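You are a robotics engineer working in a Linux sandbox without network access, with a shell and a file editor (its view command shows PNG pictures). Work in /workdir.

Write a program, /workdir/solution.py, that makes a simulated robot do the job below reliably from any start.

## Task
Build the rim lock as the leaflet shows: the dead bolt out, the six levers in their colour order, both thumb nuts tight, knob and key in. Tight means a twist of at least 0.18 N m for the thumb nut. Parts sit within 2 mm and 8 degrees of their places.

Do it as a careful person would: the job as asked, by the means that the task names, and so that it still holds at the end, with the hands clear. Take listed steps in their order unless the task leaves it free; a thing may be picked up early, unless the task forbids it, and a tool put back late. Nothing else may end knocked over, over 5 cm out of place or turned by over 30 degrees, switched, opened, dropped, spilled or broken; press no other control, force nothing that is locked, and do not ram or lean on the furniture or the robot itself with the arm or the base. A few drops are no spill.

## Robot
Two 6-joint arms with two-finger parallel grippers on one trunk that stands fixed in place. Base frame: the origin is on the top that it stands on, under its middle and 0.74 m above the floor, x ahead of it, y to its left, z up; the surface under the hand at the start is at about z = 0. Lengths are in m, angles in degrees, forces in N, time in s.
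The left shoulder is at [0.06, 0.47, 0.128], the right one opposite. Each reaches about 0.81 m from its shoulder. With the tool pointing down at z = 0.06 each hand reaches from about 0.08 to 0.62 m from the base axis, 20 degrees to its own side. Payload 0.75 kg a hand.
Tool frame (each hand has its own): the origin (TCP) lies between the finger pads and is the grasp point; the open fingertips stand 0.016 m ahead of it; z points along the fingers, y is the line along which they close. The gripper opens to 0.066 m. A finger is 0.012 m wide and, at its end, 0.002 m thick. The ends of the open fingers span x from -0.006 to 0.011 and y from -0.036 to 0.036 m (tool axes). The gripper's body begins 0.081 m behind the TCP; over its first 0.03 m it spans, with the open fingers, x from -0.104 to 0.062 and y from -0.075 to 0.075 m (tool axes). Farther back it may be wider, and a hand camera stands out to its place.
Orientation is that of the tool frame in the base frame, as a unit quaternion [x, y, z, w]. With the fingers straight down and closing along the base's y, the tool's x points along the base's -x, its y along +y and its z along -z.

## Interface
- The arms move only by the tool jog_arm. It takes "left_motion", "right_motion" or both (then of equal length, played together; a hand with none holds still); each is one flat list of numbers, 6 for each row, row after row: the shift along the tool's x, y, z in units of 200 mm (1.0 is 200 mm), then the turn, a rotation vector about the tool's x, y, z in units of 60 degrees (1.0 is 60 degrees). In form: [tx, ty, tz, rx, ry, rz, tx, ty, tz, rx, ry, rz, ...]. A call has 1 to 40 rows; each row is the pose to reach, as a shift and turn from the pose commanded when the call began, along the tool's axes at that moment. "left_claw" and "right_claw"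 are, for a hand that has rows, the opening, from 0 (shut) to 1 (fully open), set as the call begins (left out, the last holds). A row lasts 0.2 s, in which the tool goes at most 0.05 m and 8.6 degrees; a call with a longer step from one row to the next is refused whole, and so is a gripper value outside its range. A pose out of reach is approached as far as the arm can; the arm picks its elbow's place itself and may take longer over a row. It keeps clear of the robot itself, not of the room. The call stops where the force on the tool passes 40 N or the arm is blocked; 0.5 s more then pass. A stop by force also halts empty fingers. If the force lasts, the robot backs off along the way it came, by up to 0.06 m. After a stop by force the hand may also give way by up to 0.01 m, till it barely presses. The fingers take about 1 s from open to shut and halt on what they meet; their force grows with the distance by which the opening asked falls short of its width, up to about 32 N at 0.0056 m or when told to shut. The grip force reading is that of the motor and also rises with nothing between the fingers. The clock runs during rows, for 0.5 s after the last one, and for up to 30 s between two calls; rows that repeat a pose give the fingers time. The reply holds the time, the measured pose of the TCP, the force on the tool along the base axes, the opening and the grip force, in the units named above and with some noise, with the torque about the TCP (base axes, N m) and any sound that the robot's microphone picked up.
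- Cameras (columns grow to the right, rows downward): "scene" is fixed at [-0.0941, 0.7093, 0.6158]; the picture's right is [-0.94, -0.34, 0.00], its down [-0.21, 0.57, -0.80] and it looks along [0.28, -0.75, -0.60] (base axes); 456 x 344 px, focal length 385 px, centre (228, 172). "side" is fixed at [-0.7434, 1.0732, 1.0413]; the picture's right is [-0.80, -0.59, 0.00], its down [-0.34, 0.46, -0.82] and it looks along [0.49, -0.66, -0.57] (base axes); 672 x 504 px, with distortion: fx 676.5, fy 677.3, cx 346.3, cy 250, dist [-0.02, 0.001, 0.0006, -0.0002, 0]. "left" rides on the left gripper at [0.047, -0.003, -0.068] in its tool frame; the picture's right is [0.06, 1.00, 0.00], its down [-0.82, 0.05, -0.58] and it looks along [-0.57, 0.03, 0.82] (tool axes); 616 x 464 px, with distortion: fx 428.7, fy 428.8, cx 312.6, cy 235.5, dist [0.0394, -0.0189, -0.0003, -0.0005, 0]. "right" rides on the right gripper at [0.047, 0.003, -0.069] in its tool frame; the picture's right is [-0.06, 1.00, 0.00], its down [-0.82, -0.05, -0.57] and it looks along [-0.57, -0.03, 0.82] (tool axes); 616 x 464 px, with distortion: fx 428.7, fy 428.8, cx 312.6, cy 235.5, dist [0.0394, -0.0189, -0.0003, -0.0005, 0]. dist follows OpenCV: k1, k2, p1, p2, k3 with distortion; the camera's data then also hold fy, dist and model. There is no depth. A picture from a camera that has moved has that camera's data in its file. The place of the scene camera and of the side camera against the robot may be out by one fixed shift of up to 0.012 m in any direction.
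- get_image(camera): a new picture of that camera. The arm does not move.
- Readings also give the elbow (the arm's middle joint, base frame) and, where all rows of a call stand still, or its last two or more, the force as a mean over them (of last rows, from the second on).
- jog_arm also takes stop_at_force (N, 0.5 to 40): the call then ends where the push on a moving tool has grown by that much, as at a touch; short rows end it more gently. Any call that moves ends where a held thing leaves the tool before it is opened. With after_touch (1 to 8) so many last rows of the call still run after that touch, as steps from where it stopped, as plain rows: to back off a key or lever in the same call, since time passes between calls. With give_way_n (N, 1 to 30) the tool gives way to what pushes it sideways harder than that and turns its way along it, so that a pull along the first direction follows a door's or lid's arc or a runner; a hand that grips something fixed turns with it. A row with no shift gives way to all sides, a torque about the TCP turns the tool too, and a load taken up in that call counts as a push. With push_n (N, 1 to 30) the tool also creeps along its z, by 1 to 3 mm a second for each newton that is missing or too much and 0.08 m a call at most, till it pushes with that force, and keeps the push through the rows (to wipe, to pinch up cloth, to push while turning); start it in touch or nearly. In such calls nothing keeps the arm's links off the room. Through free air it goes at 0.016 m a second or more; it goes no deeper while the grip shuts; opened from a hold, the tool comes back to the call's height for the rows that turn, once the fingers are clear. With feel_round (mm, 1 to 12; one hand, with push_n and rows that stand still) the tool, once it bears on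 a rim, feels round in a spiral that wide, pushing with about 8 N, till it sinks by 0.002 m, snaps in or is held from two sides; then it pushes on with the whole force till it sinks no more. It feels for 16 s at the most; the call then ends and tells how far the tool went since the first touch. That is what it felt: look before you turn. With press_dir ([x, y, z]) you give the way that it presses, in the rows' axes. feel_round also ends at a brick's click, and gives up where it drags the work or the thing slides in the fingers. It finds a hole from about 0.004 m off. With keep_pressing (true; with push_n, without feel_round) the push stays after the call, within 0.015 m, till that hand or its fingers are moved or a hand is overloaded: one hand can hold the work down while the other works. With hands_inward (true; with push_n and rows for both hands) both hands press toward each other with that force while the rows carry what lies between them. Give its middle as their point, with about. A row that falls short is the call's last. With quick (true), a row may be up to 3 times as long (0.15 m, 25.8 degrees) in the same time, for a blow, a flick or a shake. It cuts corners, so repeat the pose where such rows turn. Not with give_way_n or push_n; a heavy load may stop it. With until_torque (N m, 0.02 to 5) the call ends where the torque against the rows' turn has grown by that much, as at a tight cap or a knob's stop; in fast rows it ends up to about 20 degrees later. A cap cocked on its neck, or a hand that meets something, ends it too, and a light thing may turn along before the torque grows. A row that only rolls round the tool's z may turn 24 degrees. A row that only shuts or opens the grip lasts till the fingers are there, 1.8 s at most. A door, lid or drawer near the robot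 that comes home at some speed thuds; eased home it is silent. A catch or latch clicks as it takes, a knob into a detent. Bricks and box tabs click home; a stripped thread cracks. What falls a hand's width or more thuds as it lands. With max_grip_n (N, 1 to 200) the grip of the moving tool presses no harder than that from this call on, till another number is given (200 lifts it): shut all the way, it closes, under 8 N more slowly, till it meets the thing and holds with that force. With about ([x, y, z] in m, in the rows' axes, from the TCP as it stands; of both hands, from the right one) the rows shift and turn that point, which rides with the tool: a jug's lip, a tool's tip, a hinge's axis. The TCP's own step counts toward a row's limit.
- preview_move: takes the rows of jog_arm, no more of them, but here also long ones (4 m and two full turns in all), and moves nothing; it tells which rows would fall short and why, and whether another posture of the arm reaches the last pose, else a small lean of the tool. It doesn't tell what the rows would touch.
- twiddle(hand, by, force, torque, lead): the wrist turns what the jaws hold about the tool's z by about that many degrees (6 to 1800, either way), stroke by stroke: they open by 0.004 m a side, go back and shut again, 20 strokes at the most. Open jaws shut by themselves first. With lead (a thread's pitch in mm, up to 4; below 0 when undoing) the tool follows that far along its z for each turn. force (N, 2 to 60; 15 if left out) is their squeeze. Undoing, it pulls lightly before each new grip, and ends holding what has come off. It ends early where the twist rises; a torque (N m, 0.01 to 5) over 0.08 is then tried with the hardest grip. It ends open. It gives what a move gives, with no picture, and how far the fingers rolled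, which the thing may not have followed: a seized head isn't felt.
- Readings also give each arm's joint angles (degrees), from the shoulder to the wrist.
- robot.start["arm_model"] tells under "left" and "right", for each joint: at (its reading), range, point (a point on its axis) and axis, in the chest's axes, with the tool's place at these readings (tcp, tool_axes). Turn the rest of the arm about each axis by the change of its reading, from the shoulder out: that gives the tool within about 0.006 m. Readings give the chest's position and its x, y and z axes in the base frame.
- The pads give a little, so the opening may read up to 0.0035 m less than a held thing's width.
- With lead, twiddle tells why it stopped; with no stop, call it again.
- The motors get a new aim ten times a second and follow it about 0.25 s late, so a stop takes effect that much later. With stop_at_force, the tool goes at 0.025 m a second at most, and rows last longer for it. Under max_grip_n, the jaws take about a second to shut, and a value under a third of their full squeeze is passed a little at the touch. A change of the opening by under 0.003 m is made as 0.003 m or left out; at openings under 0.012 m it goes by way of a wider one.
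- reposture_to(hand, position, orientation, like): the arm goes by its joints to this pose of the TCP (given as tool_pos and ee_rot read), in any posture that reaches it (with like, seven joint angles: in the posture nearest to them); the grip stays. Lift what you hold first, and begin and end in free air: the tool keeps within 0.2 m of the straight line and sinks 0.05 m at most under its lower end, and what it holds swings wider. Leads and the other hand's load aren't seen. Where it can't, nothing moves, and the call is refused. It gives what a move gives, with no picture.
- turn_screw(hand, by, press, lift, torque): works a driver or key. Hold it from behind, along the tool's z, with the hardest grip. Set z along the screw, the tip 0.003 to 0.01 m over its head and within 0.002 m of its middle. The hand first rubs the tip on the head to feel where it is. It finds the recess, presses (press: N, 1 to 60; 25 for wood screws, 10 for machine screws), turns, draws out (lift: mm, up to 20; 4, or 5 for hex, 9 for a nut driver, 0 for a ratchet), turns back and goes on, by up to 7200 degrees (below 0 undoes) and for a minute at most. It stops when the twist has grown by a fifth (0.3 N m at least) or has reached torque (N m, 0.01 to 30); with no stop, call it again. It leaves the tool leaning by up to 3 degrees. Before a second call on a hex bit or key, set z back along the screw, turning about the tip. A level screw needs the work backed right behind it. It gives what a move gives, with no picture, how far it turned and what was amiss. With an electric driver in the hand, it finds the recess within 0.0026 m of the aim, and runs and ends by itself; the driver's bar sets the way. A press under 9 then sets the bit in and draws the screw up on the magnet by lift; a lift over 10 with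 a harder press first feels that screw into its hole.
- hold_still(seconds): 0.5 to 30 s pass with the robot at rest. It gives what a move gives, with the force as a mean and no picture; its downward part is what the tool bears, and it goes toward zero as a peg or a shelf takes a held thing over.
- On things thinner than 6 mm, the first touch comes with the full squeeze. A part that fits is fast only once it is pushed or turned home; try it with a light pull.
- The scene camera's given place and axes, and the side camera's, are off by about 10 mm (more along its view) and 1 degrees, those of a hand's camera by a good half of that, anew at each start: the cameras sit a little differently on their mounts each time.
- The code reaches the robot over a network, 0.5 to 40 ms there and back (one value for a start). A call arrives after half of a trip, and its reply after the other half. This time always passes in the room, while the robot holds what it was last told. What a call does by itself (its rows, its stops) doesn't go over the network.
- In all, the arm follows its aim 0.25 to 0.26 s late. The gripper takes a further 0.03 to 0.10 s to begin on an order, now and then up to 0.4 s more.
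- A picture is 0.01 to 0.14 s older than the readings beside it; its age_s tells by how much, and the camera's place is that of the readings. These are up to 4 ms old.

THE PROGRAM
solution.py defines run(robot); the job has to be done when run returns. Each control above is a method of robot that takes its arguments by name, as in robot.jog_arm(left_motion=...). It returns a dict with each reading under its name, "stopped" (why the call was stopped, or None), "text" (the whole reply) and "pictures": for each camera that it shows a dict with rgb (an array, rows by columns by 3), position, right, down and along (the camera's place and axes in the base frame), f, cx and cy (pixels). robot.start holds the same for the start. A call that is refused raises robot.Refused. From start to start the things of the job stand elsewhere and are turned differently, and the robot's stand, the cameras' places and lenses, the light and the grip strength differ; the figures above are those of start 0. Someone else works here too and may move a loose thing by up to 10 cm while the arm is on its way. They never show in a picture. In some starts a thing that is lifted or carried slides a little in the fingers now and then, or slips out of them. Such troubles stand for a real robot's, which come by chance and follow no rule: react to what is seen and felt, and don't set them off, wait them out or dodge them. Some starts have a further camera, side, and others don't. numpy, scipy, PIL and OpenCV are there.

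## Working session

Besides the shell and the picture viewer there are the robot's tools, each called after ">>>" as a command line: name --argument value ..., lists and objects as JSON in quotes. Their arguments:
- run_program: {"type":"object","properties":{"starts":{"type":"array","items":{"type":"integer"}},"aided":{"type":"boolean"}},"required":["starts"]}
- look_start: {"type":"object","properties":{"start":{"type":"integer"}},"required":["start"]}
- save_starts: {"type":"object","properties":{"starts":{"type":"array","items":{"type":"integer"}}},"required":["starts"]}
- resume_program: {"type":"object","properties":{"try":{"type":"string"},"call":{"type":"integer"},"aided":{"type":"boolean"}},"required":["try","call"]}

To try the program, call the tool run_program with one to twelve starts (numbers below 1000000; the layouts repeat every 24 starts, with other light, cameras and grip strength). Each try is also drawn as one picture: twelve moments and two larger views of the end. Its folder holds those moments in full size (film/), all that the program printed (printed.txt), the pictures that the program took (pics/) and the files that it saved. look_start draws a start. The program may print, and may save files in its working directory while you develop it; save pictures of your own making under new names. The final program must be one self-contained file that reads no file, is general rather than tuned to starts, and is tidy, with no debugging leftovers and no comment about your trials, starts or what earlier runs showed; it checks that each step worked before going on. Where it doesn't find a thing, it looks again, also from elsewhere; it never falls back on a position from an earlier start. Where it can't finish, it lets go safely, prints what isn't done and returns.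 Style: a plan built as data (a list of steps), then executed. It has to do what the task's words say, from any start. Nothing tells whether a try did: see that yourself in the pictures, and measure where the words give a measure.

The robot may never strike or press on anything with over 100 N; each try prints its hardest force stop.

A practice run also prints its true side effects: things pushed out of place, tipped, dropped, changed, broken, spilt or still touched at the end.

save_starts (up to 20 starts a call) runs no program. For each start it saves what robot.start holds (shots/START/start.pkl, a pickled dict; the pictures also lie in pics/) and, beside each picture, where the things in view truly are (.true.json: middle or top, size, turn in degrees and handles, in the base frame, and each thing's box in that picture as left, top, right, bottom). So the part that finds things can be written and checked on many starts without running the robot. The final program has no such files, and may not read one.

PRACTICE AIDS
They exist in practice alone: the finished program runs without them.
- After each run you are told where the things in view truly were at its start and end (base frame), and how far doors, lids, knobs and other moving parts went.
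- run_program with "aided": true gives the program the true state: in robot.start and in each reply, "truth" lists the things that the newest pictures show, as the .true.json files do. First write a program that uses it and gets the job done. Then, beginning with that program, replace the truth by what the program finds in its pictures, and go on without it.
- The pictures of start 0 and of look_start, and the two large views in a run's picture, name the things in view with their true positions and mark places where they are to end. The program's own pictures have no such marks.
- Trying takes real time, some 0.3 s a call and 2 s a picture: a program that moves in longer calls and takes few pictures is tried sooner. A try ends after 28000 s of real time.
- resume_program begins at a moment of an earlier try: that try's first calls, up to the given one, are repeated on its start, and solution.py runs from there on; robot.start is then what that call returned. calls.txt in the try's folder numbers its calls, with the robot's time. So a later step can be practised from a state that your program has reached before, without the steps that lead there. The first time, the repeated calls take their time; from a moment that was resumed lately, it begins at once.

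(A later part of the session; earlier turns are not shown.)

```bash
cd /workdir && cat src/80_fitter* src/85_builder*
```

```text
# ---------------------------------------------------------------- handling parts

ARM_DOUBT = spread(0.8, 0.8, 0.8, 0.25, 0.25, 0.25)  # of a calibrated camera's place
CASE_PLAY = spread(0.8, 0.8, 0, 0, 0, 0.4)
PADS = at(PAD_MIDDLE, 0, FINGER_TIP - 3)
SLIDES = spread(1, 0.3, 0.8, 1, 3, 1), spread(4, 0.5, 4, 4, 14, 4)  # of a part between the pads: usual, and after a slip
# What is tried where a part does not sink: lifting it so far, coming down shifted or tilted so, and stirring so far.
Coax = collections.namedtuple("Coax", "lift offset stir", defaults=(0, np.eye(4), 0))
PECKING = (Coax(), Coax(), Coax(2.5), Coax(stir=1.5), Coax(2.5), Coax(2.5, at(0.8, 0, 0)), Coax(2.5, at(-0.8, 0, 0)),
           Coax(2.5, stir=2.2), Coax(2.5, at(1.5, 0, 0)), Coax(2.5, at(-1.5, 0, 0)), Coax(2.5, stir=2.8))
ROCKING = (Coax(), Coax(), Coax(stir=1.5), *[Coax(0, at(0, 0, 10) @ rz(way) @ rx(tilt) @ rz(-way) @ at(0, 0, -10), 1.5)
                                             for tilt in (2.5, 4.5) for way in (0, 180, 90, 270)])


def note(*words):
    pass


class Handler:
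    """Takes parts up and puts them down, looking before and after."""

    def __init__(self, rig, bench):
        self.rig, self.bench, self.snagged = rig, bench, False

    def in_sight(self, view, *without):
        """What may hide a thing in this view, the part in the hand included."""
        arm, blockers = view.arm, view.blockers(self.rig.standing(*without))
        if arm.held and arm.held not in without:
            blockers.append((arm.held.shape, inv(arm.camera) @ arm.in_hand, 1.5))
        return blockers

    def landmark(self):
        """What shows of the case, with its cover once that is on, and the things that this stands for."""
        case, cover = self.bench.case, self.bench.named("cover")[0]
        if cover.seat is not None:
            return Shape().add(case.shape).add(cover.shape), (case, cover)
        return case.shape, (case,)

    def set_by_case(self, view):
        """Sets the hand's place right by the case in a view; what is off in the level is partly put down to the case."""
        arm, case, (shape, things) = view.arm, self.bench.case, self.landmark()
        place, _, fit = view.observe(shape, case.place, ARM_DOUBT + CASE_PLAY, self.in_sight(view, *things))
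        note("case", fit.score, fit.count, to_step(inv(case.place) @ place))
        if fit.score < 0.3 or fit.count < 40:
            return False
        seen = to_step(inv(case.place) @ inv(view.fix) @ place)
        shift = level(case.place @ from_step(seen * (0.6, 0.6, 0, 0, 0, 0.5)) @ inv(case.place), 0)
        for thing in self.bench.lock():
            thing.place = shift @ thing.place
        arm.fix = view.fix = case.place @ inv(place) @ view.fix
        return True

    def look_at_part(self, view, part, doubt):
        """Refines the place of a part that lies somewhere; tells whether it showed there."""
        place, cov, fit = view.observe(part.shape, part.place, part.cov + doubt, self.in_sight(view, part))
        note(part.name, fit.score, fit.count, to_step(inv(part.place) @ place))
        if fit.score > part.kind.plain:
            part.place, part.cov = place, cov
        return fit.score > part.kind.plain

    def look_in_hand(self, view):
        """Finds how the part sits between the fingers."""
        def better(one, other, lead):
            return one if one[2].score > other[2].score + lead and one[2].evidence > other[2].evidence else other

        arm, part = view.arm, view.arm.held
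        axes, blockers = carry(inv(arm.in_hand) @ PADS), view.blockers([])
        usual, slipped = (view.observe(part.shape, arm.hand @ arm.in_hand, part.cov + axes @ slide @ axes.T, blockers)
                          for slide in SLIDES)
        best = better(slipped, usual, 0.06)
        if best[2].score < part.kind.plain + 0.1:
            for angle, depth in itertools.product((-40, -20, 0, 20, 40), (0, 5)):
                guess = arm.hand @ PADS @ at(0, 0, depth) @ ry(angle) @ inv(PADS) @ arm.in_hand
                best = better(view.observe(part.shape, guess, part.cov + axes @ SLIDES[1] @ axes.T, blockers), best, 0.1)
        if part.kind.blind:
            doubt = best[1] + spread(.3, .3, .3, .5, .5, 6)
            best = max((view.observe(part.shape, best[0] @ spin, doubt, blockers) for spin in (np.eye(4), *part.kind.blind)),
                       key=lambda option: option[2].score)
        place, cov, fit = best
        note("in hand", usual[2].score, slipped[2].score, fit.score, fit.count, to_step(inv(PADS) @ inv(arm.hand) @ place @ inv(arm.in_hand) @ PADS))
        if fit.score > 0.7 * part.kind.plain:
            arm.in_hand, part.cov = inv(arm.hand) @ place, cov

    def check_hold(self, arm):
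        if arm.lost_hold:
            raise Snag(f"the {arm.held.name} slipped")

    def grasp(self, part, move):
        """Looks at a part from just above it and shuts the fingers on it."""
        arm, grip, short = move.arm, move.grip, move.take.short
        turned = inv(part.place) @ move.take.place
        part.tried.append((arm, move.take.place @ grip.place))
        arm.take_aim()
        self.rig.travel(arm, move.take.place @ grip.place @ at(0, 0, -HOVER), move.take.opening)
        if not self.look_at_part(self.rig.picture(arm), part, ARM_DOUBT):
            raise Snag(f"the {part.name} is not where it was")
        tips = at(PAD_MIDDLE, 0, FINGER_TIP)
        goal = raised(part.place, short) @ turned @ grip.place @ tips
        arm.glide(goal @ at(0, 0, -14) @ inv(tips))
        arm.settle(goal @ at(0, 0, -14), tips, (2, 1.3, 4, 2, 2, 2), goes=3)
        arm.glide(goal @ at(0, 0, -2.5) @ inv(tips))
        if short:
            # a thin part is taken with the fingertips resting on what it lies on
            arm.settle(raised(goal, 1), tips, (1.3, 1.3, 1.5, 1.5, 2, 1.5), goes=4)
            for _ in range(2):
                arm.nudge(raised(goal, -short - 0.5), tips, (1, 1, 1, 1.5, 2, 1.5), free=False)
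        else:
            arm.settle(goal, tips, (1.3, 1.5, 0.7, 1.5, 2, 1.5))
        note("before grip", arm.miss(goal, tips), short, arm.force)
        if np.linalg.norm(arm.miss(goal, tips)[:3]) > 4:
            raise Snag(f"the fingers did not get to the {part.name}")
        arm.work_fingers(0, relax=not short)
        note("after grip", arm.miss(goal, tips), arm.width)
        if not -4.5 < arm.width - grip.width < 2 or arm.width < 1.5:
            raise Snag(f"the fingers did not close on the {part.name} as they should")
        arm.held, arm.in_hand, arm.hold_width = part, inv(arm.hand) @ part.place @ turned, arm.width
        off = (inv(grip.place) @ inv(arm.in_hand))[1, 3]
        arm.in_hand, part.cov, part.grip = at(0, off, 0) @ arm.in_hand, spread(.3, .3, .3, .5, .5, .5), grip
        part.tried.pop()
        arm.doubt_sag(0.2)

    def take(self, part, move):
        self.grasp(part, move)
        move.arm.lift(30, pace=0.2)
        self.check_hold(move.arm)

    def lower(self, arm, goal, tip, start, end, play, enough, coaxing=PECKING):
        """Feels a frame on the hand down onto a goal, from one height to another.

        Returns that frame as it had to be shifted or tilted on the way, or None if it did not get near enough.
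        """
        height = lowest = -arm.miss(goal, tip)[2]
        stalls, allowed, as_hand = 0, (*play[:2], 0.5, 1, 1, play[2]), rz(heading(inv(tip)))
        while height > end + (enough if stalls else 0.7) and stalls < len(coaxing):
            coax, wary = coaxing[stalls], height > start - 4 or stalls
            led, target = tip @ as_hand @ coax.offset @ inv(as_hand), max(end - 0.5 - stalls, height - (3 if wary else 6))
            touch = max(target, min(height - 0.3, start)) if wary else target
            if coax.lift:
                arm.nudge(raised(goal, height + coax.lift), led, allowed, free=False)
            arm.nudge(raised(goal, touch), led, allowed, touch - target, free=False)
            if coax.stir and -arm.miss(goal, tip)[2] > height - 1.5:
                arm.stir(tip, coax.stir * np.array([1, 1, play[2]]))
            self.check_hold(arm)
            wanted, height = height - target, -arm.miss(goal, tip)[2]
            note("  lower", stalls, arm.miss(goal, tip), arm.force)
            stalls, tip = (0, led) if lowest - height > min(wanted, 3) / 2 else (stalls + 1, tip)
            lowest = min(lowest, height)
        return tip if height < end + enough else None

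    def let_go(self, arm, opening, place):
        arm.work_fingers(opening)
        arm.held.place, arm.held = place, None
        arm.doubt_sag(0.2)

    def back_off(self, arm):
        arm.glide(arm.hand @ at(0, 0, -HOVER - 5))

    def held_grip(self, arm):
        return Grip(inv(arm.in_hand), round(arm.hold_width + 1), topple=arm.held.grip.topple)

    def set_down(self, arm):
        """Puts the part in the hand on a free spot of the table, as upright as it can."""
        part = arm.held
        self.look_in_hand(self.rig.picture(arm))
        grip = self.held_grip(arm)
        leave = Planner(self.rig, self.bench, part).put_aside(arm, grip)
        if leave is None or not self.rig.way(arm, raised(leave.place, 20) @ grip.place):
            return self.leave_here(arm)
        note("set down", to_step(leave.place), lean(leave.place), leave.short, 180 - lean(leave.place @ grip.place))
        self.rig.travel(arm, raised(leave.place, 20) @ grip.place)
        self.check_hold(arm)
        goal = at(*leave.place[:3, 3])
        tip = arm.in_hand @ inv(leave.place) @ goal
        arm.glide(raised(goal, leave.short + 6) @ inv(tip))
        self.lower(arm, goal, tip, 6, leave.short - 1.5, (3, 3, 5), 4)
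        self.let_go(arm, leave.opening + 4, leave.place)
        self.back_off(arm)

    def leave_here(self, arm):
        """Lowers the part in the hand to whatever is under it, and lets it go."""
        start, room, load = arm.hand, self.rig.room(arm), arm.bulk()
        depth = next(depth for depth in itertools.count(0, 2) if room.gap(load, raised(start, -depth - 2)) < 0)
        arm.glide(raised(start, -depth))
        self.let_go(arm, arm.width + 7, arm.hand @ arm.in_hand)
        arm.glide(start)

    def recover(self, arm):
        """Gets a hand clear after a snag, with nothing in it."""
        arm.take_aim()
        if arm.held and arm.lost_hold:
            part, place = arm.held, arm.hand @ arm.in_hand
            point = apply(place, part.kind.middle)
            floor = CASE_STOREYS[1] if covers(self.bench.case, point) else self.bench.support(point)
            part.place, arm.held = raised(place, min(0, floor + 6 - point[2])), None
        if not arm.held and arm.width > 1 and arm.gripping:
            arm.work_fingers(arm.width + 7)
        if arm.hand[2, 3] < 100:
            arm.lift(35)
        if arm.held:
            self.set_down(arm)


# ---------------------------------------------------------------- building the lock

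THREAD_START = 5.0  # how high a nut stands when it meets the thread
RUNNING_TWIST, TIGHT_TWIST, AMPLE_TWIST = 0.15, 0.20, 0.24  # N m beyond the wrist's friction


class Builder(Handler):
    """Carries out the steps of the plan."""

    def choose(self, part, good_enough):
        """The best Move to the seat and, unless that is cheap, the best one to a free spot; one of them is not None."""
        for daring in (0, 1.2, 3):
            planner = Planner(self.rig, self.bench, part, daring)
            move = planner.direct(part.place)
            aside = None if move and move.cost < good_enough else planner.roundabout()
            if move or aside:
                return move, aside
        raise Snag(f"there is no way to take the {part.name}")

    def fetch(self, part):
        """Takes a part with a grip that can also fit it; if there is no good one, first puts it down better."""
        for go in range(5):
            if go:
                self.bench.find(part)
            move, aside = self.choose(part, 12 + 8 * go)
            note("move", move and (move.arm.side, round(move.cost, 1), move.take.opening, move.take.short, move.leave.opening, move.leave.short, round(180 - lean(move.take.place @ move.grip.place)), round(180 - lean(move.leave.place @ move.grip.place))))
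            note("aside" if aside else "-", aside and (aside.arm.side, round(aside.cost, 1), aside.take.opening, aside.take.short, aside.leave.opening, aside.leave.short, round(180 - lean(aside.take.place @ aside.grip.place)), round(180 - lean(aside.leave.place @ aside.grip.place))))
            if move and not (aside and aside.cost < move.cost):
                self.take(part, move)
                return move.arm
            self.take(part, aside)
            self.set_down(aside.arm)
        raise Snag(f"the {part.name} does not come to lie well")

    def plan_leave(self, step, arm, before=None):
        """How the part, as it sits in the hand, can be left on its seat; else it is put down to be taken anew."""
        part, grip, seats = arm.held, self.held_grip(arm), arm.held.seats()
        if before:
            seats = [(apart(before.place, seat)[1] / 5, seat) for _, seat in seats]
        leave = Planner(self.rig, self.bench, part).leave(arm, grip, seats, step.drop + min(step.drop, 2.5))
        if leave is None or not step.allows(grip, 5):
            self.set_down(arm)
            raise Snag(f"the {part.name} sat badly in the fingers")
        return leave

    def peek(self, arm):
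        """Looks at the case past a part that hides it, from a little aside."""
        home, (shape, things), room = arm.hand, self.landmark(), self.rig.room(arm)
        blockers, options = [(arm.held.shape, inv(arm.camera) @ arm.in_hand, 1.5)], []
        view = self.rig.picture(arm)
        for spin in spins(45):
            hand = at(*apply(spin, (30, 0, 12))) @ home
            if posture_cost(arm, hand) is not None and room.gap(hand_bulk(round(arm.width)), hand) > 8:
                place = inv(hand @ arm.camera) @ self.bench.case.place
                options.append((len(view.visible(shape, place, blockers + view.blockers([]))[0]), hand))
        if options:
            arm.glide(max(options, key=lambda option: option[0])[1])
            self.set_by_case(self.rig.picture(arm))
            arm.glide(home)

    def sink(self, step, arm, tip, gate, goal, end):
        """Takes a frame on the hand down by way of a gate to a height over its goal; tells whether it got there."""
        arm.settle(raised(gate, step.entry + 3.5), tip, (0.9, 0.9, 2, 2, 2, 1.5 * step.play[2]), goes=5)
        note("over", arm.miss(goal, tip), end)
        led = self.lower(arm, gate, tip, step.entry, step.through.height, step.play, 1.2) if step.through else tip
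        if led is None or self.lower(arm, goal, led, step.entry, end, step.play, step.enough, step.coaxing) is None:
            return False
        if step.slides:
            arm.settle(raised(goal, end + 0.5), tip, (0.5, 1, 2, 3, 3, 3), goes=3, free=False)
            note("slid", arm.miss(goal, tip))
        return True

    def insert(self, step, arm):
        """Brings the part in the hand down onto its seat; returns how to leave it there."""
        base, case = arm.held.base, self.bench.case
        guide = self.bench.named(step.through.name)[0] if step.through else base
        leave, up = self.plan_leave(step, arm), at(*apply(rz(heading(case.place)), (*step.beside, step.entry + 10)))
        self.rig.travel(arm, up @ leave.place @ inv(arm.in_hand))
        for _ in range(6):
            self.check_hold(arm)
            view = self.rig.picture(arm)
            self.look_in_hand(view)
            if not self.set_by_case(view):
                self.peek(arm)
            elif guide is not case:
                self.look_at_part(view, guide, spread(.5, .4, .05, .05, .05, .4))
            leave = self.plan_leave(step, arm, leave)
            if apart(arm.hand @ arm.in_hand, leave.place)[1] > 5:
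                self.rig.travel(arm, up @ leave.place @ inv(arm.in_hand))
                continue
            goal = at(*apply(base.place @ step.seat, step.lead)) @ rz(heading(case.place))
            tip, end = arm.in_hand @ inv(leave.place) @ goal, THREAD_START if step.screwed else leave.short
            gate = level(guide.place @ inv(case.place @ guide.seat) @ goal, goal[2, 3]) if step.through else goal
            if self.sink(step, arm, tip, gate, goal, end):
                return leave
            arm.glide(raised(goal, step.entry + 6) @ inv(tip))
            arm.glide(up @ goal @ inv(tip))
        self.set_down(arm)
        raise Snag(f"the {step.name} does not go in")

    def grip_nut(self, arm, nut):
        """Turns the open hand back, centres its axis on the nut and shuts it; returns how far it may turn."""
        def centre(within):
            goal = pose(rz(heading(arm.hand)) @ rx(180), apply(nut.place, (0, 0, 4.5)))
            return arm.settle(goal, inv(from_step(arm.offsets[9:])) @ at(0, 0, FINGER_TIP), (within, within, 1.2 * within, 2, 2, 20), 4)

        room, load = self.rig.room(arm, nut), hand_bulk(round(arm.width))
        angles = [a for a in range(-165, 166, 15) if room.gap(load, arm.fix @ arm.chain(np.r_[arm.q[:5], a])[-1]) < 1]
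        first = max([a + 15 for a in angles if a < arm.q[5]], default=-165)
        last = min([a - 15 for a in angles if a > arm.q[5]], default=165)
        if not centre(2.5):
            raise Snag("the hand is not over the nut")
        arm.roll(first, 23)
        if not self.look_at_part(self.rig.picture(arm), nut, spread(.5, .5, .5, .1, .1, .1)):
            raise Snag("the nut does not show between the fingers")
        centre(1.1)
        note("centred", to_step(inv(self.bench.case.place) @ nut.place)[:3])
        arm.work_fingers(0)
        if arm.width < 23:
            raise Snag("the fingers did not close on the nut")
        return last

    def screw(self, arm, nut):
        """Runs a nut down its stud in strokes of the wrist, slowly near the end, and tightens it; the fingers end open."""
        arm.roll(min(arm.aim[5] + 90, 165), 5, until_torque=RUNNING_TWIST)
        friction, opening = [], 34
        self.let_go(arm, opening, arm.hand @ arm.in_hand)
        nut.cov = spread(.5, .5, .5, .5, .5, .5)
        for _ in range(14):
            last = self.grip_nut(arm, nut)
            arm.roll(arm.aim[5] + 3, 1.5)
            friction.append(arm.twist)
            stride = 21 if self.off_seat(nut, nut.step.seat)[2] > 2.2 else 5
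            free = arm.twist < AMPLE_TWIST and arm.roll(last, stride, until_torque=RUNNING_TWIST)
            note("stroke", len(friction), free, friction[-1], arm.twist, arm.width, arm.q[5], arm.force)
            tight = not free and self.tighten(arm, min(np.median(friction), 0.1))
            arm.work_fingers(opening)
            if tight:
                return
            nut.place = raised(nut.place, -0.7 * free)
        raise Snag("the nut does not come tight")

    def tighten(self, arm, friction):
        """Turns on by a few degrees at most, as the fingers then slide; tells whether the wrist bears the twist wanted."""
        twists = []
        while len(twists) < 3 or len(twists) < 6 and np.mean(twists[-3:]) < AMPLE_TWIST:
            arm.roll(arm.aim[5] + (1 if twists else 3), 3.1)
            note("  tighten", arm.q[5], arm.aim[5] - arm.q[5], arm.twist, arm.width)
            twists.append(arm.twist - friction)
        return np.mean(twists[-3:]) > TIGHT_TWIST

    def off_seat(self, part, seat):
        """The step from a seat in the case's axes to the part's place, about the part's middle."""
        middle = at(*part.kind.middle)
        return to_step(inv(self.bench.case.place @ seat @ middle) @ part.place @ middle)

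    def see_seat(self, part, seat, view):
        """How far a view shows the part off a seat; None if it does not show there."""
        self.set_by_case(view)
        part.place, part.cov = self.bench.case.place @ seat, spread(1.2, 1, 0.7, 2, 2, 2)
        if not self.look_at_part(view, part, 0):
            return None
        if part.kind.stacked and self.bench.likeness([view], part.kind, part.place) < 0.25:
            return None
        miss, middle = self.off_seat(part, seat), at(*part.kind.middle)
        note("seated", miss, self.bench.likeness([view], part.kind, part.place))
        turned = rz(miss[5] * (len(part.kind.twins) == 1))
        part.place = self.bench.case.place @ seat @ middle @ at(*miss[:2], 0) @ turned @ inv(middle)
        return miss

    def look_at_seat(self, part, seat, earlier=()):
        point = apply(self.bench.case.place @ seat, part.kind.patch).mean(axis=0)
        return self.rig.look(point, 140 + part.kind.size / 2, unlike=earlier)

    def seated(self, step, part, views=()):
        """Whether the part is on its seat, by the views given or by one more; if so, it belongs to the lock from now on."""
        seat, views = part.base.seat @ step.seat, list(views)
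        for k in range(len(views) + 1):
            view = views[k] if k < len(views) else self.look_at_seat(part, seat, views)
            miss = view and self.see_seat(part, seat, view)
            if miss is not None and np.all(step.limits[0] < miss) and np.all(miss < step.limits[1]):
                part.seat = seat
                return True
        return False

    def on_thread(self, step, nut):
        miss = self.off_seat(nut, step.seat)
        return np.linalg.norm(miss[:2]) < 3 and miss[2] < THREAD_START + 2.5 and lean(nut.place) < 12

    def fit(self, step):
        """Takes a part, brings it to its seat and checks that it sits there."""
        part = min((part for part in self.bench.named(step.name) if part.seat is None), key=lambda part: part.place is None)
        part.step, part.base = step, self.bench.named(step.on)[0]
        if not part.sure:
            last, seat = part.place, part.base.seat @ step.seat
            near = last is not None and np.linalg.norm(self.off_seat(part, seat)[:2]) < 6
            if near and not step.screwed and self.seated(step, part):
                return
            part.place = last
            self.bench.find(part)
        part.sure = False
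        if step.screwed and self.on_thread(step, part):
            part.place = level(part.place, part.place[2, 3])
            move = Planner(self.rig, self.bench, part).direct(part.place)
            if move is None:
                raise Lost("the nut on its stud is out of reach")
            arm = move.arm
            self.grasp(part, move)
        else:
            arm = self.fetch(part)
            leave = self.insert(step, arm)
        if step.screwed:
            self.screw(arm, part)
        else:
            self.let_go(arm, leave.opening, leave.place)
        self.back_off(arm)
        if not self.seated(step, part, [self.rig.picture(arm)]):
            raise Snag(f"the {part.name} does not sit right")

    def push_out(self, step):
        """Where a bolt has come to lie too far in, the shut fingertips push it out by a face of its head."""
        part, views, tips = self.bench.named(step.name)[0], [], at(PAD_MIDDLE, 0, FINGER_TIP)
        for _ in range(6):
            views += filter(None, [self.look_at_seat(part, part.seat, views[-1:])])
            miss = self.see_seat(part, part.seat, views[-1]) if views else None
            if miss is None:
                continue
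            if miss[0] > -1:
                return
            start = at(step.face - 7, 0, 12)
            options = [(posture_cost(arm, part.place @ start @ spin @ DOWN @ inv(tips)), arm, start @ spin @ DOWN)
                       for arm in self.rig.arms for spin in (rz(90), rz(-90))]
            _, arm, start = min((option for option in options if option[0] is not None), key=lambda option: option[0])
            arm.take_aim()
            self.rig.travel(arm, raised(part.place @ start @ inv(tips), 25), 0)
            arm.work_fingers(0)
            self.set_by_case(self.rig.picture(arm))
            arm.settle(raised(part.place @ start, 14), tips, (1.5, 1, 3, 2, 2, 2), goes=3)
            arm.glide(part.place @ start @ inv(tips))
            arm.settle(part.place @ start, tips, (1.5, 1.5, 1, 2, 2, 2), goes=3)
            touch = part.shape.gap(hand_bulk(0), start @ inv(tips))
            goal = part.place @ at(touch - miss[0], 0, 0) @ start
            for _ in range(5):
                left = (inv(part.place) @ (goal - arm.hand @ tips)[:, 3])[0]
                note("push", left, arm.miss(goal, tips), arm.force)
                if left < 0.3:
                    break
                arm.nudge(goal, tips, (1.5, 0.4, 1, 2, 2, 2), free=False)
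            arm.glide(raised(part.place @ start @ inv(tips), 30))
        raise Lost(f"the {part.name} does not come out far enough")

    def carry_out(self, step):
        for arm in self.rig.arms:
            arm.caution = CAUTION
        for _ in range(8):
            try:
                for arm in self.rig.arms if self.snagged else ():
                    self.recover(arm)
                self.snagged = False
                return step.action(self, step)
            except Snag as snag:
                print(f"{step.name}: {snag}")
                note("SNAG", snag)
                self.snagged = True
        raise Lost(f"the {step.name} could not be fitted")

    def withdraw(self):
        """Leaves both hands empty and clear of the work, as far as they can be."""
        for arm, _ in itertools.product(self.rig.arms, range(2)):
            try:
                if self.snagged:
                    self.recover(arm)
                self.rig.park(arm)
            except (Snag, Lost) as trouble:
                print(f"The {arm.side} hand could not withdraw: {trouble}")
                self.snagged = True
```

```bash
cd /workdir && cat src/65_kinds* src/70_bench*
```

```text
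# ---------------------------------------------------------------- the kinds of parts

class Grip:
    """Where the hand is in a part's axes, how wide the part is there, how little that is liked,
    and how far the part may lean when it is let go and yet come to stand (below zero: it is to be laid down)."""

    def __init__(self, place, width, cost=0.0, topple=8):
        self.place, self.width, self.cost, self.topple = place, width, cost, topple
        self.slant = 180 - lean(place)
        self.pitch = np.degrees(np.arctan2(-place[2, 0], -place[2, 2]))  # of the part's foot toward the camera


def grips(point, width, depth, turns, pad=PAD_MIDDLE, **how):
    """Grips on a point of a part that lies this far behind the fingertips, turned so from straight down."""
    return [Grip(at(*point) @ turned @ rx(180) @ at(-pad, 0, depth - FINGER_TIP), width, **how) for turned in turns]


def spins(step):
    return [rz(angle) for angle in range(0, 360, step)]


def pitched(pitches, step=360):
    return [spin @ ry(pitch) for spin in spins(step) for pitch in pitches]


def slanted(*angles):
    """The hand leans toward the part's x, with its camera on either side."""
    return [ry(angle) @ spin for angle in angles for spin in spins(180)]


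def bar_grips(x, z, width, depth, end):
    """Grips on a bar 17.5 high: from above, and to right it from its back or from a side."""
    found = grips((x, 0, z), width, depth, slanted(0)) + grips((x, 0, 6), width, 2, slanted(180), cost=3)
    found += grips((x, 0, z), width, depth, slanted(-15, 15), cost=5)
    found += grips((end, 0, 8.75), width, 3, slanted(*OVERTURNED), cost=3, topple=68)
    for side in (1, -1):
        found += grips((x + 3, -6 * side, 8.75), 17.5, 3, [rx(90 * side) @ spin for spin in spins(180)], cost=3, topple=46)
    return found


def lever_grips():
    found = grips((49, 0, 1.25), 24, 2.5, slanted(0, 180)) + grips((14, 0, 1.25), 24, 2.5, slanted(0, 180), cost=1)
    for x, side in ((46, 1), (18, -1)):
        found += grips((x + 3 * side, 0, 1.25), 24, 2, slanted(-15, 15), cost=6)
        found += grips((x, 0, 1.25), 24, -1.5, slanted(*np.multiply(side, OVERTURNED)), cost=3, topple=72)
    return found


def end_grips(middle, length, turns, depth=2.5):
    """Grips on the ends of a round part that lies on its side, which serve only to move it."""
    return grips((0, 0, middle), length, depth, [turned @ rx(90) @ spin for turned in turns for spin in spins(180)],
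                 cost=3, topple=0)


class Rest:
    """A way for a part to lie, at any heading: by itself, or leaning on something."""

    def __init__(self, tilt=0, rolls=(0,), period=360, leaning=False):
        self.poses, self.period, self.leaning = [rx(tilt) @ rz(roll) for roll in rolls], period, leaning

    def turns(self, size):
        return [rz(yaw) @ tilted for tilted in self.poses for yaw in np.arange(0, self.period, min(15, 450 / size))]


def leaning(tilts, rolls=(0,)):
    return [Rest(tilt, rolls, leaning=True) for tilt in tilts]


class Kind:
    """A shape with its grips, the ways it may lie, the turns that leave it as it is, and a patch of its colour."""

    def __init__(self, shape, grips, tint, rests, twins=(np.eye(4),), patch=None, plain=0.45, blind=(), stacked=False):
        self.shape, self.tint, self.twins, self.rests = shape, np.array(tint), twins, rests
        self.blind = blind  # turns that hardly show from above
        self.stacked = stacked  # whether only its colour tells it from what it is laid on
        self.plain = plain  # how well it matches a picture at the least
        self.grips = [grip for grip in grips if shape.gap(hand_bulk(grip.width + 2), grip.place) > 0]
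        self.patch = shape.corners[0] if patch is None else patch
        self.size = np.linalg.norm(np.ptp(shape.hull, axis=0))
        self.middle = (shape.hull.min(axis=0) + shape.hull.max(axis=0)) / 2
        self.round = len(twins) >= 24


class Part(Thing):
    def __init__(self, name, kind):
        super().__init__(name, kind.shape)
        self.kind, self.cov, self.grip = kind, None, None
        self.sure = False  # whether it is still thought to lie at its place
        self.tried = []  # the arms and the poses of the hand with which it could not be taken
        self.step = self.base = None  # the step that fits it, and the thing that it is fitted to

    def seats(self):
        return [(0, self.base.place @ self.step.seat @ twin) for twin in self.kind.twins]


LEVER_TINTS = {"red": (0.95, -0.1, -0.35), "white": (0.05, -0.05, 0.55), "blue": (-0.35, 0.55, 0),
               "black": (0.05, 0, -0.5), "green": (-0.75, -0.5, 0.15), "purple": (0.45, 0.55, -0.15)}
ANY_PITCH, OVERTURNED, ANY_SIDE = range(-180, 180, 10), (125, 130, 135, 140), (0, 90, 180, 270)


def kinds():
    def flips(height):
        return spins(15) + [spin @ at(0, 0, height) @ rx(180) for spin in spins(15)]

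    lever, patch = (lever_shape(), lever_grips()), np.c_[rectangle(10, 19, -8, 8), np.full(4, LEVER_THICKNESS)]
    flat = [Rest(), Rest(180)] + leaning((20, 160), ANY_SIDE)
    bar = flat + [Rest(90, (0, 180))]
    hub = [grip for spin in spins(15) for grip in grips((*FOLLOWER_HOLE, 9), 28, 3.5, [spin], cost=3 * abs(spin[0, 1]))]
    coil = [grip for x, pitch in itertools.product((0, -9, 9), (0, -12, 12, -30, 30, -50, 50))
            for grip in grips((x, 0, 0), 9, 2, [ry(pitch)], cost=abs(x) / 2 + abs(pitch) / 5, topple=20)]
    return {
        **{colour + " lever": Kind(*lever, tint, flat, patch=patch, stacked=True) for colour, tint in LEVER_TINTS.items()},
        "dead bolt": Kind(dead_bolt_shape(), bar_grips(29, 14.5, 21.4, 3, 50), (0, 0, 0), bar),
        "key bush": Kind(ring_shape(6.96, 2.3, 0, 8.5),
                         grips((0, 0, 5), 13.9, 2.5, pitched(ANY_PITCH), topple=30) + end_grips(4.25, 8.5, spins(360))
                         + grips((0, 0, 8.5), 13.9, 2.5, pitched((-80, -65, 65, 80)), cost=3, topple=30),
                         (0.7, -0.6, -0.3), [Rest(period=1), Rest(90, period=180)] + leaning([50]), flips(8.5)),
        "packing washer": Kind(ring_shape(8, 3.34, 0, 2.5),
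                               grips((0, 0, 1.25), 16, 2, pitched([0])) + end_grips(1.25, 2.5, spins(360), -2)
                               + grips((0, 0, 1.25), 16, 2, pitched((-50, -30, -12, 12, 30, 50)), cost=6, topple=40), (0, 0, 0),
                               [Rest(period=1)] + leaning([30]), flips(2.5), stacked=True),
        "latch": Kind(latch_shape(), bar_grips(15, 16, 26, 2.2, 18) + grips((-41.8, 0, 14), 26, 3, slanted(0), cost=14)
                      + grips((-41.8, 0, 13), 5.8, 4, [rz(90), rz(-90)], cost=12), (0.2, -1, 0), bar),
        "latch spring": Kind(spring_shape(), coil, (0, 0, 0), [Rest(period=180)] + leaning((25, 45), [90]),
                             [spin @ rx(roll) for spin in spins(180) for roll in (0, -12, 12)], plain=0.3),
        "follower": Kind(follower_shape(),
                         grips((0, 0, 18), 16.5, 3, pitched(ANY_PITCH, 15)) + end_grips(9.7, 24.2, spins(15))
                         + grips((0, 0, 16), 16.5, 3, slanted(70, 80, 90, 100), topple=40), (-0.05, 0.05, 0),
                         [Rest(), Rest(180), Rest(90, [4]), Rest(90, [176]), Rest(120, [90])]
                         + leaning([90], (45, 90, 135)) + leaning([60], (0, 90, 180))),
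        "cover": Kind(cover_shape(), hub, (0, 0, 0), [Rest()] + leaning([15], ANY_SIDE)),
        "thumb nut": Kind(nut_shape(), grips((0, 0, 8), 24.9, 3, pitched(ANY_PITCH), pad=0, topple=35), (0.2, -1, 0),
                          [Rest(period=1), Rest(180, period=1), Rest(90)] + leaning((30, 60, 120, 150)), spins(15)),
        "key": Kind(key_shape(), grips((0, 0, 48), 4.1, 5, [rz(90) @ turned for turned in pitched((0, 15), 180)])
                    + grips((0, 0, 45.5), 27.8, -0.7, slanted(-55, -50, -45, 45, 50, 55), cost=1, topple=-1)
                    + grips((0, 0, 49.5), 27.8, 1.7, slanted(-90, 90), cost=3, topple=-1)
                    + [grip for z in (16, 30) for grip in grips((0, 0, z), 6.8, 2.3, slanted(-90, 90), cost=4, topple=-1)],
                    (0, 0, 0),
                    [Rest(), Rest(90, (90, -90))] + leaning((70, 110), (90, -90))),
        "knob": Kind(knob_shape(), grips((0, 0, 58), 39.8, 4, pitched([*range(-36, 60, 12), -130, -80, 80, 130], 15), topple=-1),
                     (0, 0, -1), [Rest(period=90), Rest(73, (0, 45)), Rest(180, period=90)] + leaning((60, 85)), spins(90),
                     blind=[rz(angle) for angle in (-30, -15, 15, 30, 45)]),
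    }


# ---------------------------------------------------------------- the bench

SURVEY = [((170, 20), 90, -12, 310), ((170, 0), 0, 5, 290), ((170, 0), 190, 0, 300), ((340, 130), 150, -10, 320),
          ((370, 380), 120, -20, 330), ((260, 330), 160, -20, 330), ((220, 230), 80, -15, 320),
          ((40, 150), 30, -20, 330), ((70, 290), -20, -22, 330)]  # left hand: aim, azimuth, pitch, distance
CASE_VIEWS = [(90, 10, 220), (150, 0, 230), (130, -25, 200), (60, -20, 190), (30, -10, 230), (-30, 0, 250)]
TABLE_GRID = [(x, y * (-1) ** k, 0) for k, x in enumerate((10, 150, 290, 420)) for y in range(-450, 451, 150)]
HOMES = {"dead bolt": at(-35.1, -56, 8), "latch": at(-34.2, 0, 8), "key": at(-5.2, 62, 0),
         "packing washer": at(61.8, 62, 8), "latch spring": at(71, -56, 4.5)}
AT_HOME = spread(1.5, 1.5, 0.5, 0.4, 0.4, 2)
CASE_STOREYS = 12, 24, 37  # heights at which a stray part may lie in or on the case
Match = collections.namedtuple("Match", "kind place cov merit evidence")


def level(place, height):
    return at(*place[:2, 3], height) @ rz(heading(place))


def covers(thing, point):
    """Whether a point is over a level thing."""
    return np.all(np.abs(apply(inv(thing.place), point)[:2]) < thing.shape.hull[:, :2].max(axis=0))


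class Bench:
    """Finds out where things are, and keeps the arms calibrated against those that are fixed."""

    def __init__(self, rig, names):
        self.rig, self.sightings, self.grey, self.duds = rig, [], {}, []
        table = kinds()
        self.parts = [Part(name, table[name]) for name in names]
        self.case, self.easel = Thing("case", jig_shape().add(case_shape())), Thing("leaflet", leaflet_shape())
        self.jig, self.case.seat = Thing("jig", jig_shape()), np.eye(4)
        self.boards = [Thing("parts board", parts_board_shape()), Thing("lever board", board_shape(218.7, 178.9)),
                       Thing("cover block", board_shape(150, 110)), Thing("peg strip", strip_shape())]
        self.holders = [Thing("holders", shape) for shape in holder_shapes()]
        rig.things += [self.case, self.jig, self.easel, *self.boards, *self.parts, *self.holders]

    def named(self, name):
        return [thing for thing in (self.case, *self.parts) if thing.name.endswith(name)]

    def lock(self):
        """The case and what has been fitted to it."""
        return [thing for thing in self.rig.things if thing.seat is not None]

    def survey(self):
        rig = self.rig
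        for arm in rig.arms:
            rig.find_camera(arm, View(rig.robot.start["pictures"][arm.side], arm))
            arm.take_aim()
        views = self.find_fixtures()
        rig.cruise = CRUISE + 25
        for arm in rig.arms[::-1]:
            side = np.sign(SHOULDER[arm.side][1])
            for azimuth, pitch, distance in CASE_VIEWS:
                view = rig.look(self.case.place[:3, 3] - [0, 0, 12], distance, [arm], [azimuth * side], [pitch])
                if view:
                    self.sight(view, self.case, self.case.shape, spread(3, 3, 3, 1, 1, 1))
                    views.append(view)
        self.jig.place, self.case.shape = self.case.place, case_shape()
        for holder, board in zip(self.holders, self.boards):
            holder.place = board.place
        self.house(views)
        self.search([part for part in self.parts if part.place is None], views)
        rig.cruise = CRUISE

    def sweep_room(self, shift=(0, 0)):
        views = []
        for arm in self.rig.arms:
            side = np.sign(SHOULDER[arm.side][1])
            views += [self.rig.look((x + shift[0], y * side + shift[1], 0), distance, [arm], [azimuth * side], [pitch])
                      for (x, y), azimuth, pitch, distance in SURVEY]
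        return [view for view in views if view]

    def find_fixtures(self):
        """Looks round, from other places if need be, for the case and the boards; returns the views."""
        for shift in ((0, 0), (35, -40), (-25, 40)):
            views = self.sweep_room(shift)
            for view in views:
                self.rig.find_camera(view.arm, view)
            try:
                self.find_case(views)
                self.find_boards(views)
                return views
            except Snag as snag:
                print(f"survey: {snag}")
                self.sightings, self.grey = [], {}
                for thing in (self.case, *self.boards):
                    thing.place = None
                for arm in self.rig.arms:
                    arm.offsets = np.zeros(15)
        raise Lost("the case and the boards were not found")

    def take_in(self, view, thing, fit, weight=1.0):
        in_hand = view.arm.camera @ fit.place
        self.sightings.append((view.arm, view.q, thing, in_hand, weight * with_slack(fit.info, in_hand)))
        calibrate(self.rig.arms, list({sighting[2]: 0 for sighting in self.sightings}), self.sightings)

    def sight(self, view, thing, shape, cov, weight=1.0):
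        blockers = view.blockers(self.rig.standing(thing, *self.parts))
        if view.shows(shape, thing.place, blockers) > 0.3:
            fit = view.locate(shape, thing.place, cov, blockers)
            if fit.score > 0.45:
                self.take_in(view, thing, fit, weight)

    def find_case(self, views):
        shape = self.case.shape
        for view in views:
            if view.arm in self.grey:
                self.sight(view, self.case, shape, spread(8, 8, 8, 3, 3, 3))
                continue
            middle = view.ground(view.centre - [0, 70], CASE_HEIGHT)
            fit = view.hunt(shape, [at(*middle) @ spin for spin in spins(6)], 100, 2.5, spread(10, 10, 10, 4, 4, 4),
                            self.rig.standing(self.case))
            if fit.score > 0.45 and view.share(shape, fit) > 0.5:
                self.grey[view.arm] = view.tint(apply(view.camera @ fit.place @ at(0, 0, FLOOR),
                                                      np.c_[rectangle(-40, 40, -25, 25), np.zeros(4)]))
                if self.case.place is None:
                    self.case.place = level(view.camera @ fit.place, CASE_HEIGHT)
                self.take_in(view, self.case, fit)
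        if len(self.grey) < 2:
            raise Snag("the case was not seen by both hands")

    def find_board(self, chart, views, board, homes):
        """Finds a board by its outline, and tells which way round it lies by the parts that it carries."""
        load, places = Shape(), []
        for part, home in homes:
            load.add(part.shape, home)
        laden = Shape().add(board.shape).add(load)
        for _, place in chart.sweep(board.shape, [at(*chart.centre) @ spin for spin in spins(3)], 400, keep=1):
            if len(places) < 4 and all(np.linalg.norm((place - other)[:2, 3]) > 15 for other in places):
                places += [place, place @ rz(180)]

        def merit(place):
            near = [(view, view.blockers(self.rig.standing(*self.parts))) for view in views]
            fits = [view.fit(laden, inv(view.camera) @ place, spread(3, 3, 2, .5, .5, 2), blockers, 9)
                    for view, blockers in near if view.shows(board.shape, place, blockers) > 0.3]
            return sum(fit.score * fit.count for fit in fits) / (1 + sum(fit.count for fit in fits))
        place = max(places, key=merit)
        if merit(place) < 0.3:
            raise Snag(f"the {board.name} was not found")
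        board.place = place
        for view in views:
            # a board's edges are blunt, and say less than the parts on it
            self.sight(view, board, board.shape, spread(3, 3, 1, .3, .3, 1.5), weight=0.01)
            if homes:
                self.sight(view, board, load, spread(3, 3, 2, .5, .5, 1.5), weight=0.5)

    def find_boards(self, views):
        """The boards, and the leaflet, which faces the case."""
        chart = Chart(views, (180, 0, BOARD_HEIGHT), 520, 3, self.rig.standing(), bold=3)
        for board, homes in self.homes(self.named("lever")):
            self.find_board(chart, views, board, homes)
        behind = level(self.case.place @ at(0, 250, 0), 0)
        chart = Chart(views, behind[:3, 3], 400, 3, self.rig.standing(), bold=3)
        self.easel.place = chart.sweep(leaflet_shape(10), [behind @ rz(a) for a in np.arange(-30, 30, 1.5)], 160)[0][1]

    def homes(self, levers):
        return zip(self.boards, [[(self.named(name)[0], home) for name, home in HOMES.items()],
                                 list(zip(levers, LEVER_HOMES)), [(self.named("cover")[0], at(0, 0, 10))], []])

    def house(self, views):
        """Puts down the parts that have a home as lying there; each is looked at again before it is taken."""
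        for board, homes in self.homes(self.by_colour(views, self.named("lever"))):
            for part, home in homes:
                part.place, part.cov, part.sure = board.place @ home, AT_HOME, True

    def tint(self, views, kind, place):
        """The colour of a part's patch against that of the case, in each view that shows it."""
        patch = apply(place, kind.patch)
        return [view.tint(patch) - self.grey[view.arm] for view in views
                if view.clear(apply(inv(view.camera), patch), view.blockers([])).mean() > 0.7]

    def by_colour(self, views, levers):
        """The levers in the order of their homes."""
        tints = np.array([np.mean(self.tint(views, levers[0].kind, self.boards[1].place @ home) or [np.zeros(3)], axis=0)
                          for home in LEVER_HOMES])
        return min(itertools.permutations(levers),
                   key=lambda order: np.sum((tints - [lever.kind.tint for lever in order]) ** 2))

    def likeness(self, views, kind, place):
        """How well the colour at a place fits a kind, from 0 to 1."""
        misses = [(tint - kind.tint) / (0.15, 0.3, 0.9) for tint in self.tint(views, kind, place)]
        return max([1 / (1 + 0.1 * (miss @ miss) ** 2) for miss in misses], default=0.5)

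    def support(self, point):
        """The height of the table or the board under a point."""
        return BOARD_HEIGHT * any(covers(board, point) for board in self.boards)

    def bed(self, part):
        """Lets a part that seems to float or to be sunk a little rest on what is under it, level if it nearly is."""
        place, middle = part.place, at(*part.kind.middle)
        hull = apply(place, part.shape.hull)
        floor = self.support(hull.mean(axis=0))
        floor = min(0, floor, 1.7 * floor, key=lambda height: abs(hull[:, 2].min() - height))
        if abs(hull[:, 2].min() - floor) < 3.5:
            if min(lean(place), 180 - lean(place)) < min(7, 250 / part.kind.size):
                place = at(*(place @ middle)[:3, 3]) @ rz(heading(place)) @ rx(180 * (lean(place) > 90)) @ inv(middle)
                part.cov = carry(middle) @ spread(1, 1, 0.5, 0.3, 0.3, 2) @ carry(middle).T
            place = raised(place, floor - apply(place, part.shape.hull)[:, 2].min())
        if part.kind.round:
            spin = rz(np.degrees(np.arctan2(place[2, 1], place[2, 0])))
            place, part.cov = place @ spin, carry(inv(spin)) @ part.cov @ carry(inv(spin)).T
        part.place = place

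    def guesses(self, view, pixel, kind, rest, known):
        """The best fits of a kind that lies in a given way at a spot in a view, for each height that it may lie at."""
        turns = [turned @ at(*-kind.middle) for turned in rest.turns(kind.size)]
        heights = [-apply(turned, kind.shape.hull)[:, 2].min() for turned in turns]
        floors = [1.2 * self.support(view.ground(pixel, heights[0] + BOARD_HEIGHT))]
        floors += [z for z in CASE_STOREYS if covers(self.jig, view.ground(pixel, heights[0] + z))]
        for floor in floors:
            places = [at(*view.ground(pixel, floor + height)) @ turned for turned, height in zip(turns, heights)]
            distance = np.linalg.norm(apply(places[0], kind.middle) - view.camera[:3, 3])
            yield view.hunt(kind.shape, places, 6 + 0.45 * kind.size, max(1.3 * distance / view.focal[0], kind.size / 70),
                            spread(3, 3, 3, 6, 6, 6), known, tries=2)

    def afloat(self, kind, place, known):
        """How far a part at this place would be from resting on anything, or inside the robot's stand."""
        hull = apply(place, kind.shape.hull)
        low = hull[hull[:, 2].argmin()]
        gaps = [abs(low[2] - height) for height in (0, self.support(low), self.support(hull.mean(axis=0)))]
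        if low[2] > self.support(low) + 3:
            gaps += [max(0, thing.shape.gap(kind.shape, inv(thing.place) @ place)) for thing in known]
        return max(min(gaps), -known[0].shape.gap(kind.shape, place) - 2)

    def confirm(self, views, kind, place, rest, known):
        """Refines a guess in all views that show it."""
        axes = carry(at(*kind.middle)) @ carry(pose(inv(place), (0, 0, 0)))
        cov = axes @ spread(5, 5, 5, *[10 if rest.leaning else 3] * 2, 10) @ axes.T
        sights = [(view, view.blockers(known)) for view in views]
        sights = [(view, blockers) for view, blockers in sights if view.shows(kind.shape, place, blockers) > 0.5]
        for _ in range(2):
            rows, cov = [(0.2, 0.3, 0)], cov + spread(1, 1, 1, 1, 1, 3)
            for view, blockers in sights:
                *belief, fit = view.observe(kind.shape, place, cov + spread(.4, .4, .4, .2, .2, .2), blockers)
                rows.append(((330 / np.linalg.norm(fit.place[:3, 3])) ** 3, fit.score, fit.evidence))
                if fit.score > 0.35:
                    place, cov = belief
        weights, scores, evidence = np.array(rows).T
        likely = self.likeness(views, kind, place) / (1 + (self.afloat(kind, place, known) / (12 if rest.leaning else 8)) ** 2)
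        merit = likely * (weights @ scores) / weights.sum()
        return Match(kind, place, cov, merit, likely * (weights @ evidence) * (0.8 if rest.leaning else 1))

    def identify(self, views, view, pixel, kind, known):
        """The best match for a kind at a spot in one of the views, or None; it leans only if nothing else fits well."""
        found = []
        for leans in (False, True):
            for rest in (rest for rest in kind.rests if rest.leaning == leans):
                for fit in self.guesses(view, pixel, kind, rest, known):
                    likeness = self.likeness([view], kind, view.camera @ fit.place)
                    found.append((fit.evidence * likeness, fit.score * likeness, view.camera @ fit.place, rest))
            if not 0.15 < max(merit for _, merit, _, _ in found) < 0.75:
                break
        found = sorted([guess for guess in found if guess[1] > 0.2], key=lambda guess: -guess[0])
        views = sorted(views, key=lambda other: other is not view)
        matches = [self.confirm(views, kind, place, rest, known)
                   for evidence, _, place, rest in found[:6] if evidence > 0.6 * found[0][0]]
        return max(matches, key=lambda match: match.evidence, default=None)

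    def search(self, parts, views, hint=None):
        """Finds these parts among the spots that nothing known explains; those that are not found lose their places."""
        known = self.rig.standing(*parts)
        matches = [self.confirm(views, part.kind, part.place, Rest(), known) for part in parts if part.place is not None]
        supports = self.boards + self.holders + ([] if hint is None else [self.jig] + self.lock())
        spots = [(*spot, view) for view in views for spot in view.spots(known, supports)]
        if hint is not None:
            spots = [(strength / (60 + np.linalg.norm(view.ground(pixel, hint[2]) - hint)), pixel, view)
                     for strength, pixel, view in spots]
            spots += [(np.inf, view.project(apply(inv(view.camera), hint)), view) for view in views]
        for _, pixel, view in sorted(spots, key=lambda spot: -spot[0])[:30 if hint is None else 12]:
            sure = [part for part, match in self.assign(parts, matches).items() if match.merit > part.kind.plain + 0.1]
            if view.clear(apply(inv(view.camera), view.ground(pixel[None])), view.blockers(sure, 8)[1:])[0]:
                kinds_left = {part.kind: 0 for part in parts if part not in sure}
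                matches += filter(None, [self.identify(views, view, pixel, kind, known + sure) for kind in kinds_left])
        return self.assign(parts, matches)

    def assign(self, parts, matches):
        """Gives the parts the best matches that overlap neither each other nor a part of the same kind."""
        placed = {}
        for part in parts:
            part.place = None
        for match in sorted(matches, key=lambda match: -match.merit):
            wanted = [part for part in parts if part.kind is match.kind and part.place is None]
            rivals = [part for part in self.parts if part in placed or part.kind is match.kind and part.place is not None]
            free = all(part.shape.gap(match.kind.shape, inv(part.place) @ match.place) > -3 for part in rivals)
            point = apply(match.place, match.kind.middle)
            dud = any(kind is match.kind and np.linalg.norm(point - spot) < 12 for kind, spot in self.duds)
            if match.merit > 0.3 and wanted and free and not dud and np.all(np.abs(point[:2] - (150, 0)) < (400, 540)):
                wanted[0].place, wanted[0].cov, placed[wanted[0]] = match.place, match.cov, match
        return placed

    def inspect(self, part):
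        """Looks at a part from close by and from two sides; tells whether it is there."""
        point, views = apply(part.place, part.kind.middle), []
        for _ in range(3):
            views += filter(None, [self.rig.look(point, 130 + part.kind.size, unlike=views)])
            match = len(views) > 1 and self.search([part], views, point).get(part)
            note("inspect", part.name, len(views), match and match.merit, match and to_step(part.place))
            if match and match.merit > part.kind.plain:
                self.bed(part)
                return True
            if match:
                point = apply(part.place, part.kind.middle)
        part.place = None
        return False

    def ever_wider(self, hints):
        """Views of the likely points, then of the room, then of all the table; each lot with its point."""
        for hint in hints:
            views = []
            for _ in range(3):
                views += filter(None, [self.rig.look(hint, 250, unlike=views)])
            yield views, hint
        yield self.sweep_room((20, 20)), None
        yield list(filter(None, [self.rig.look(point, 250) for point in TABLE_GRID])), None

    def find(self, part):
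        """Finds a part where it was last seen, else round about there, else on the case, else anywhere."""
        hints, self.duds = [] if part.place is None else [apply(part.place, part.kind.middle)], []
        if hints and self.inspect(part):
            return
        for views, hint in self.ever_wider(hints + [self.case.place[:3, 3] - (0, 0, 10)]):
            for _ in range(3):
                self.search([other for other in self.parts if other.place is None], views, hint)
                if part.place is None:
                    break
                point = apply(part.place, part.kind.middle)
                if self.inspect(part):
                    return
                self.duds.append((part.kind, point))
        raise Lost(f"the {part.name} was not found")
```

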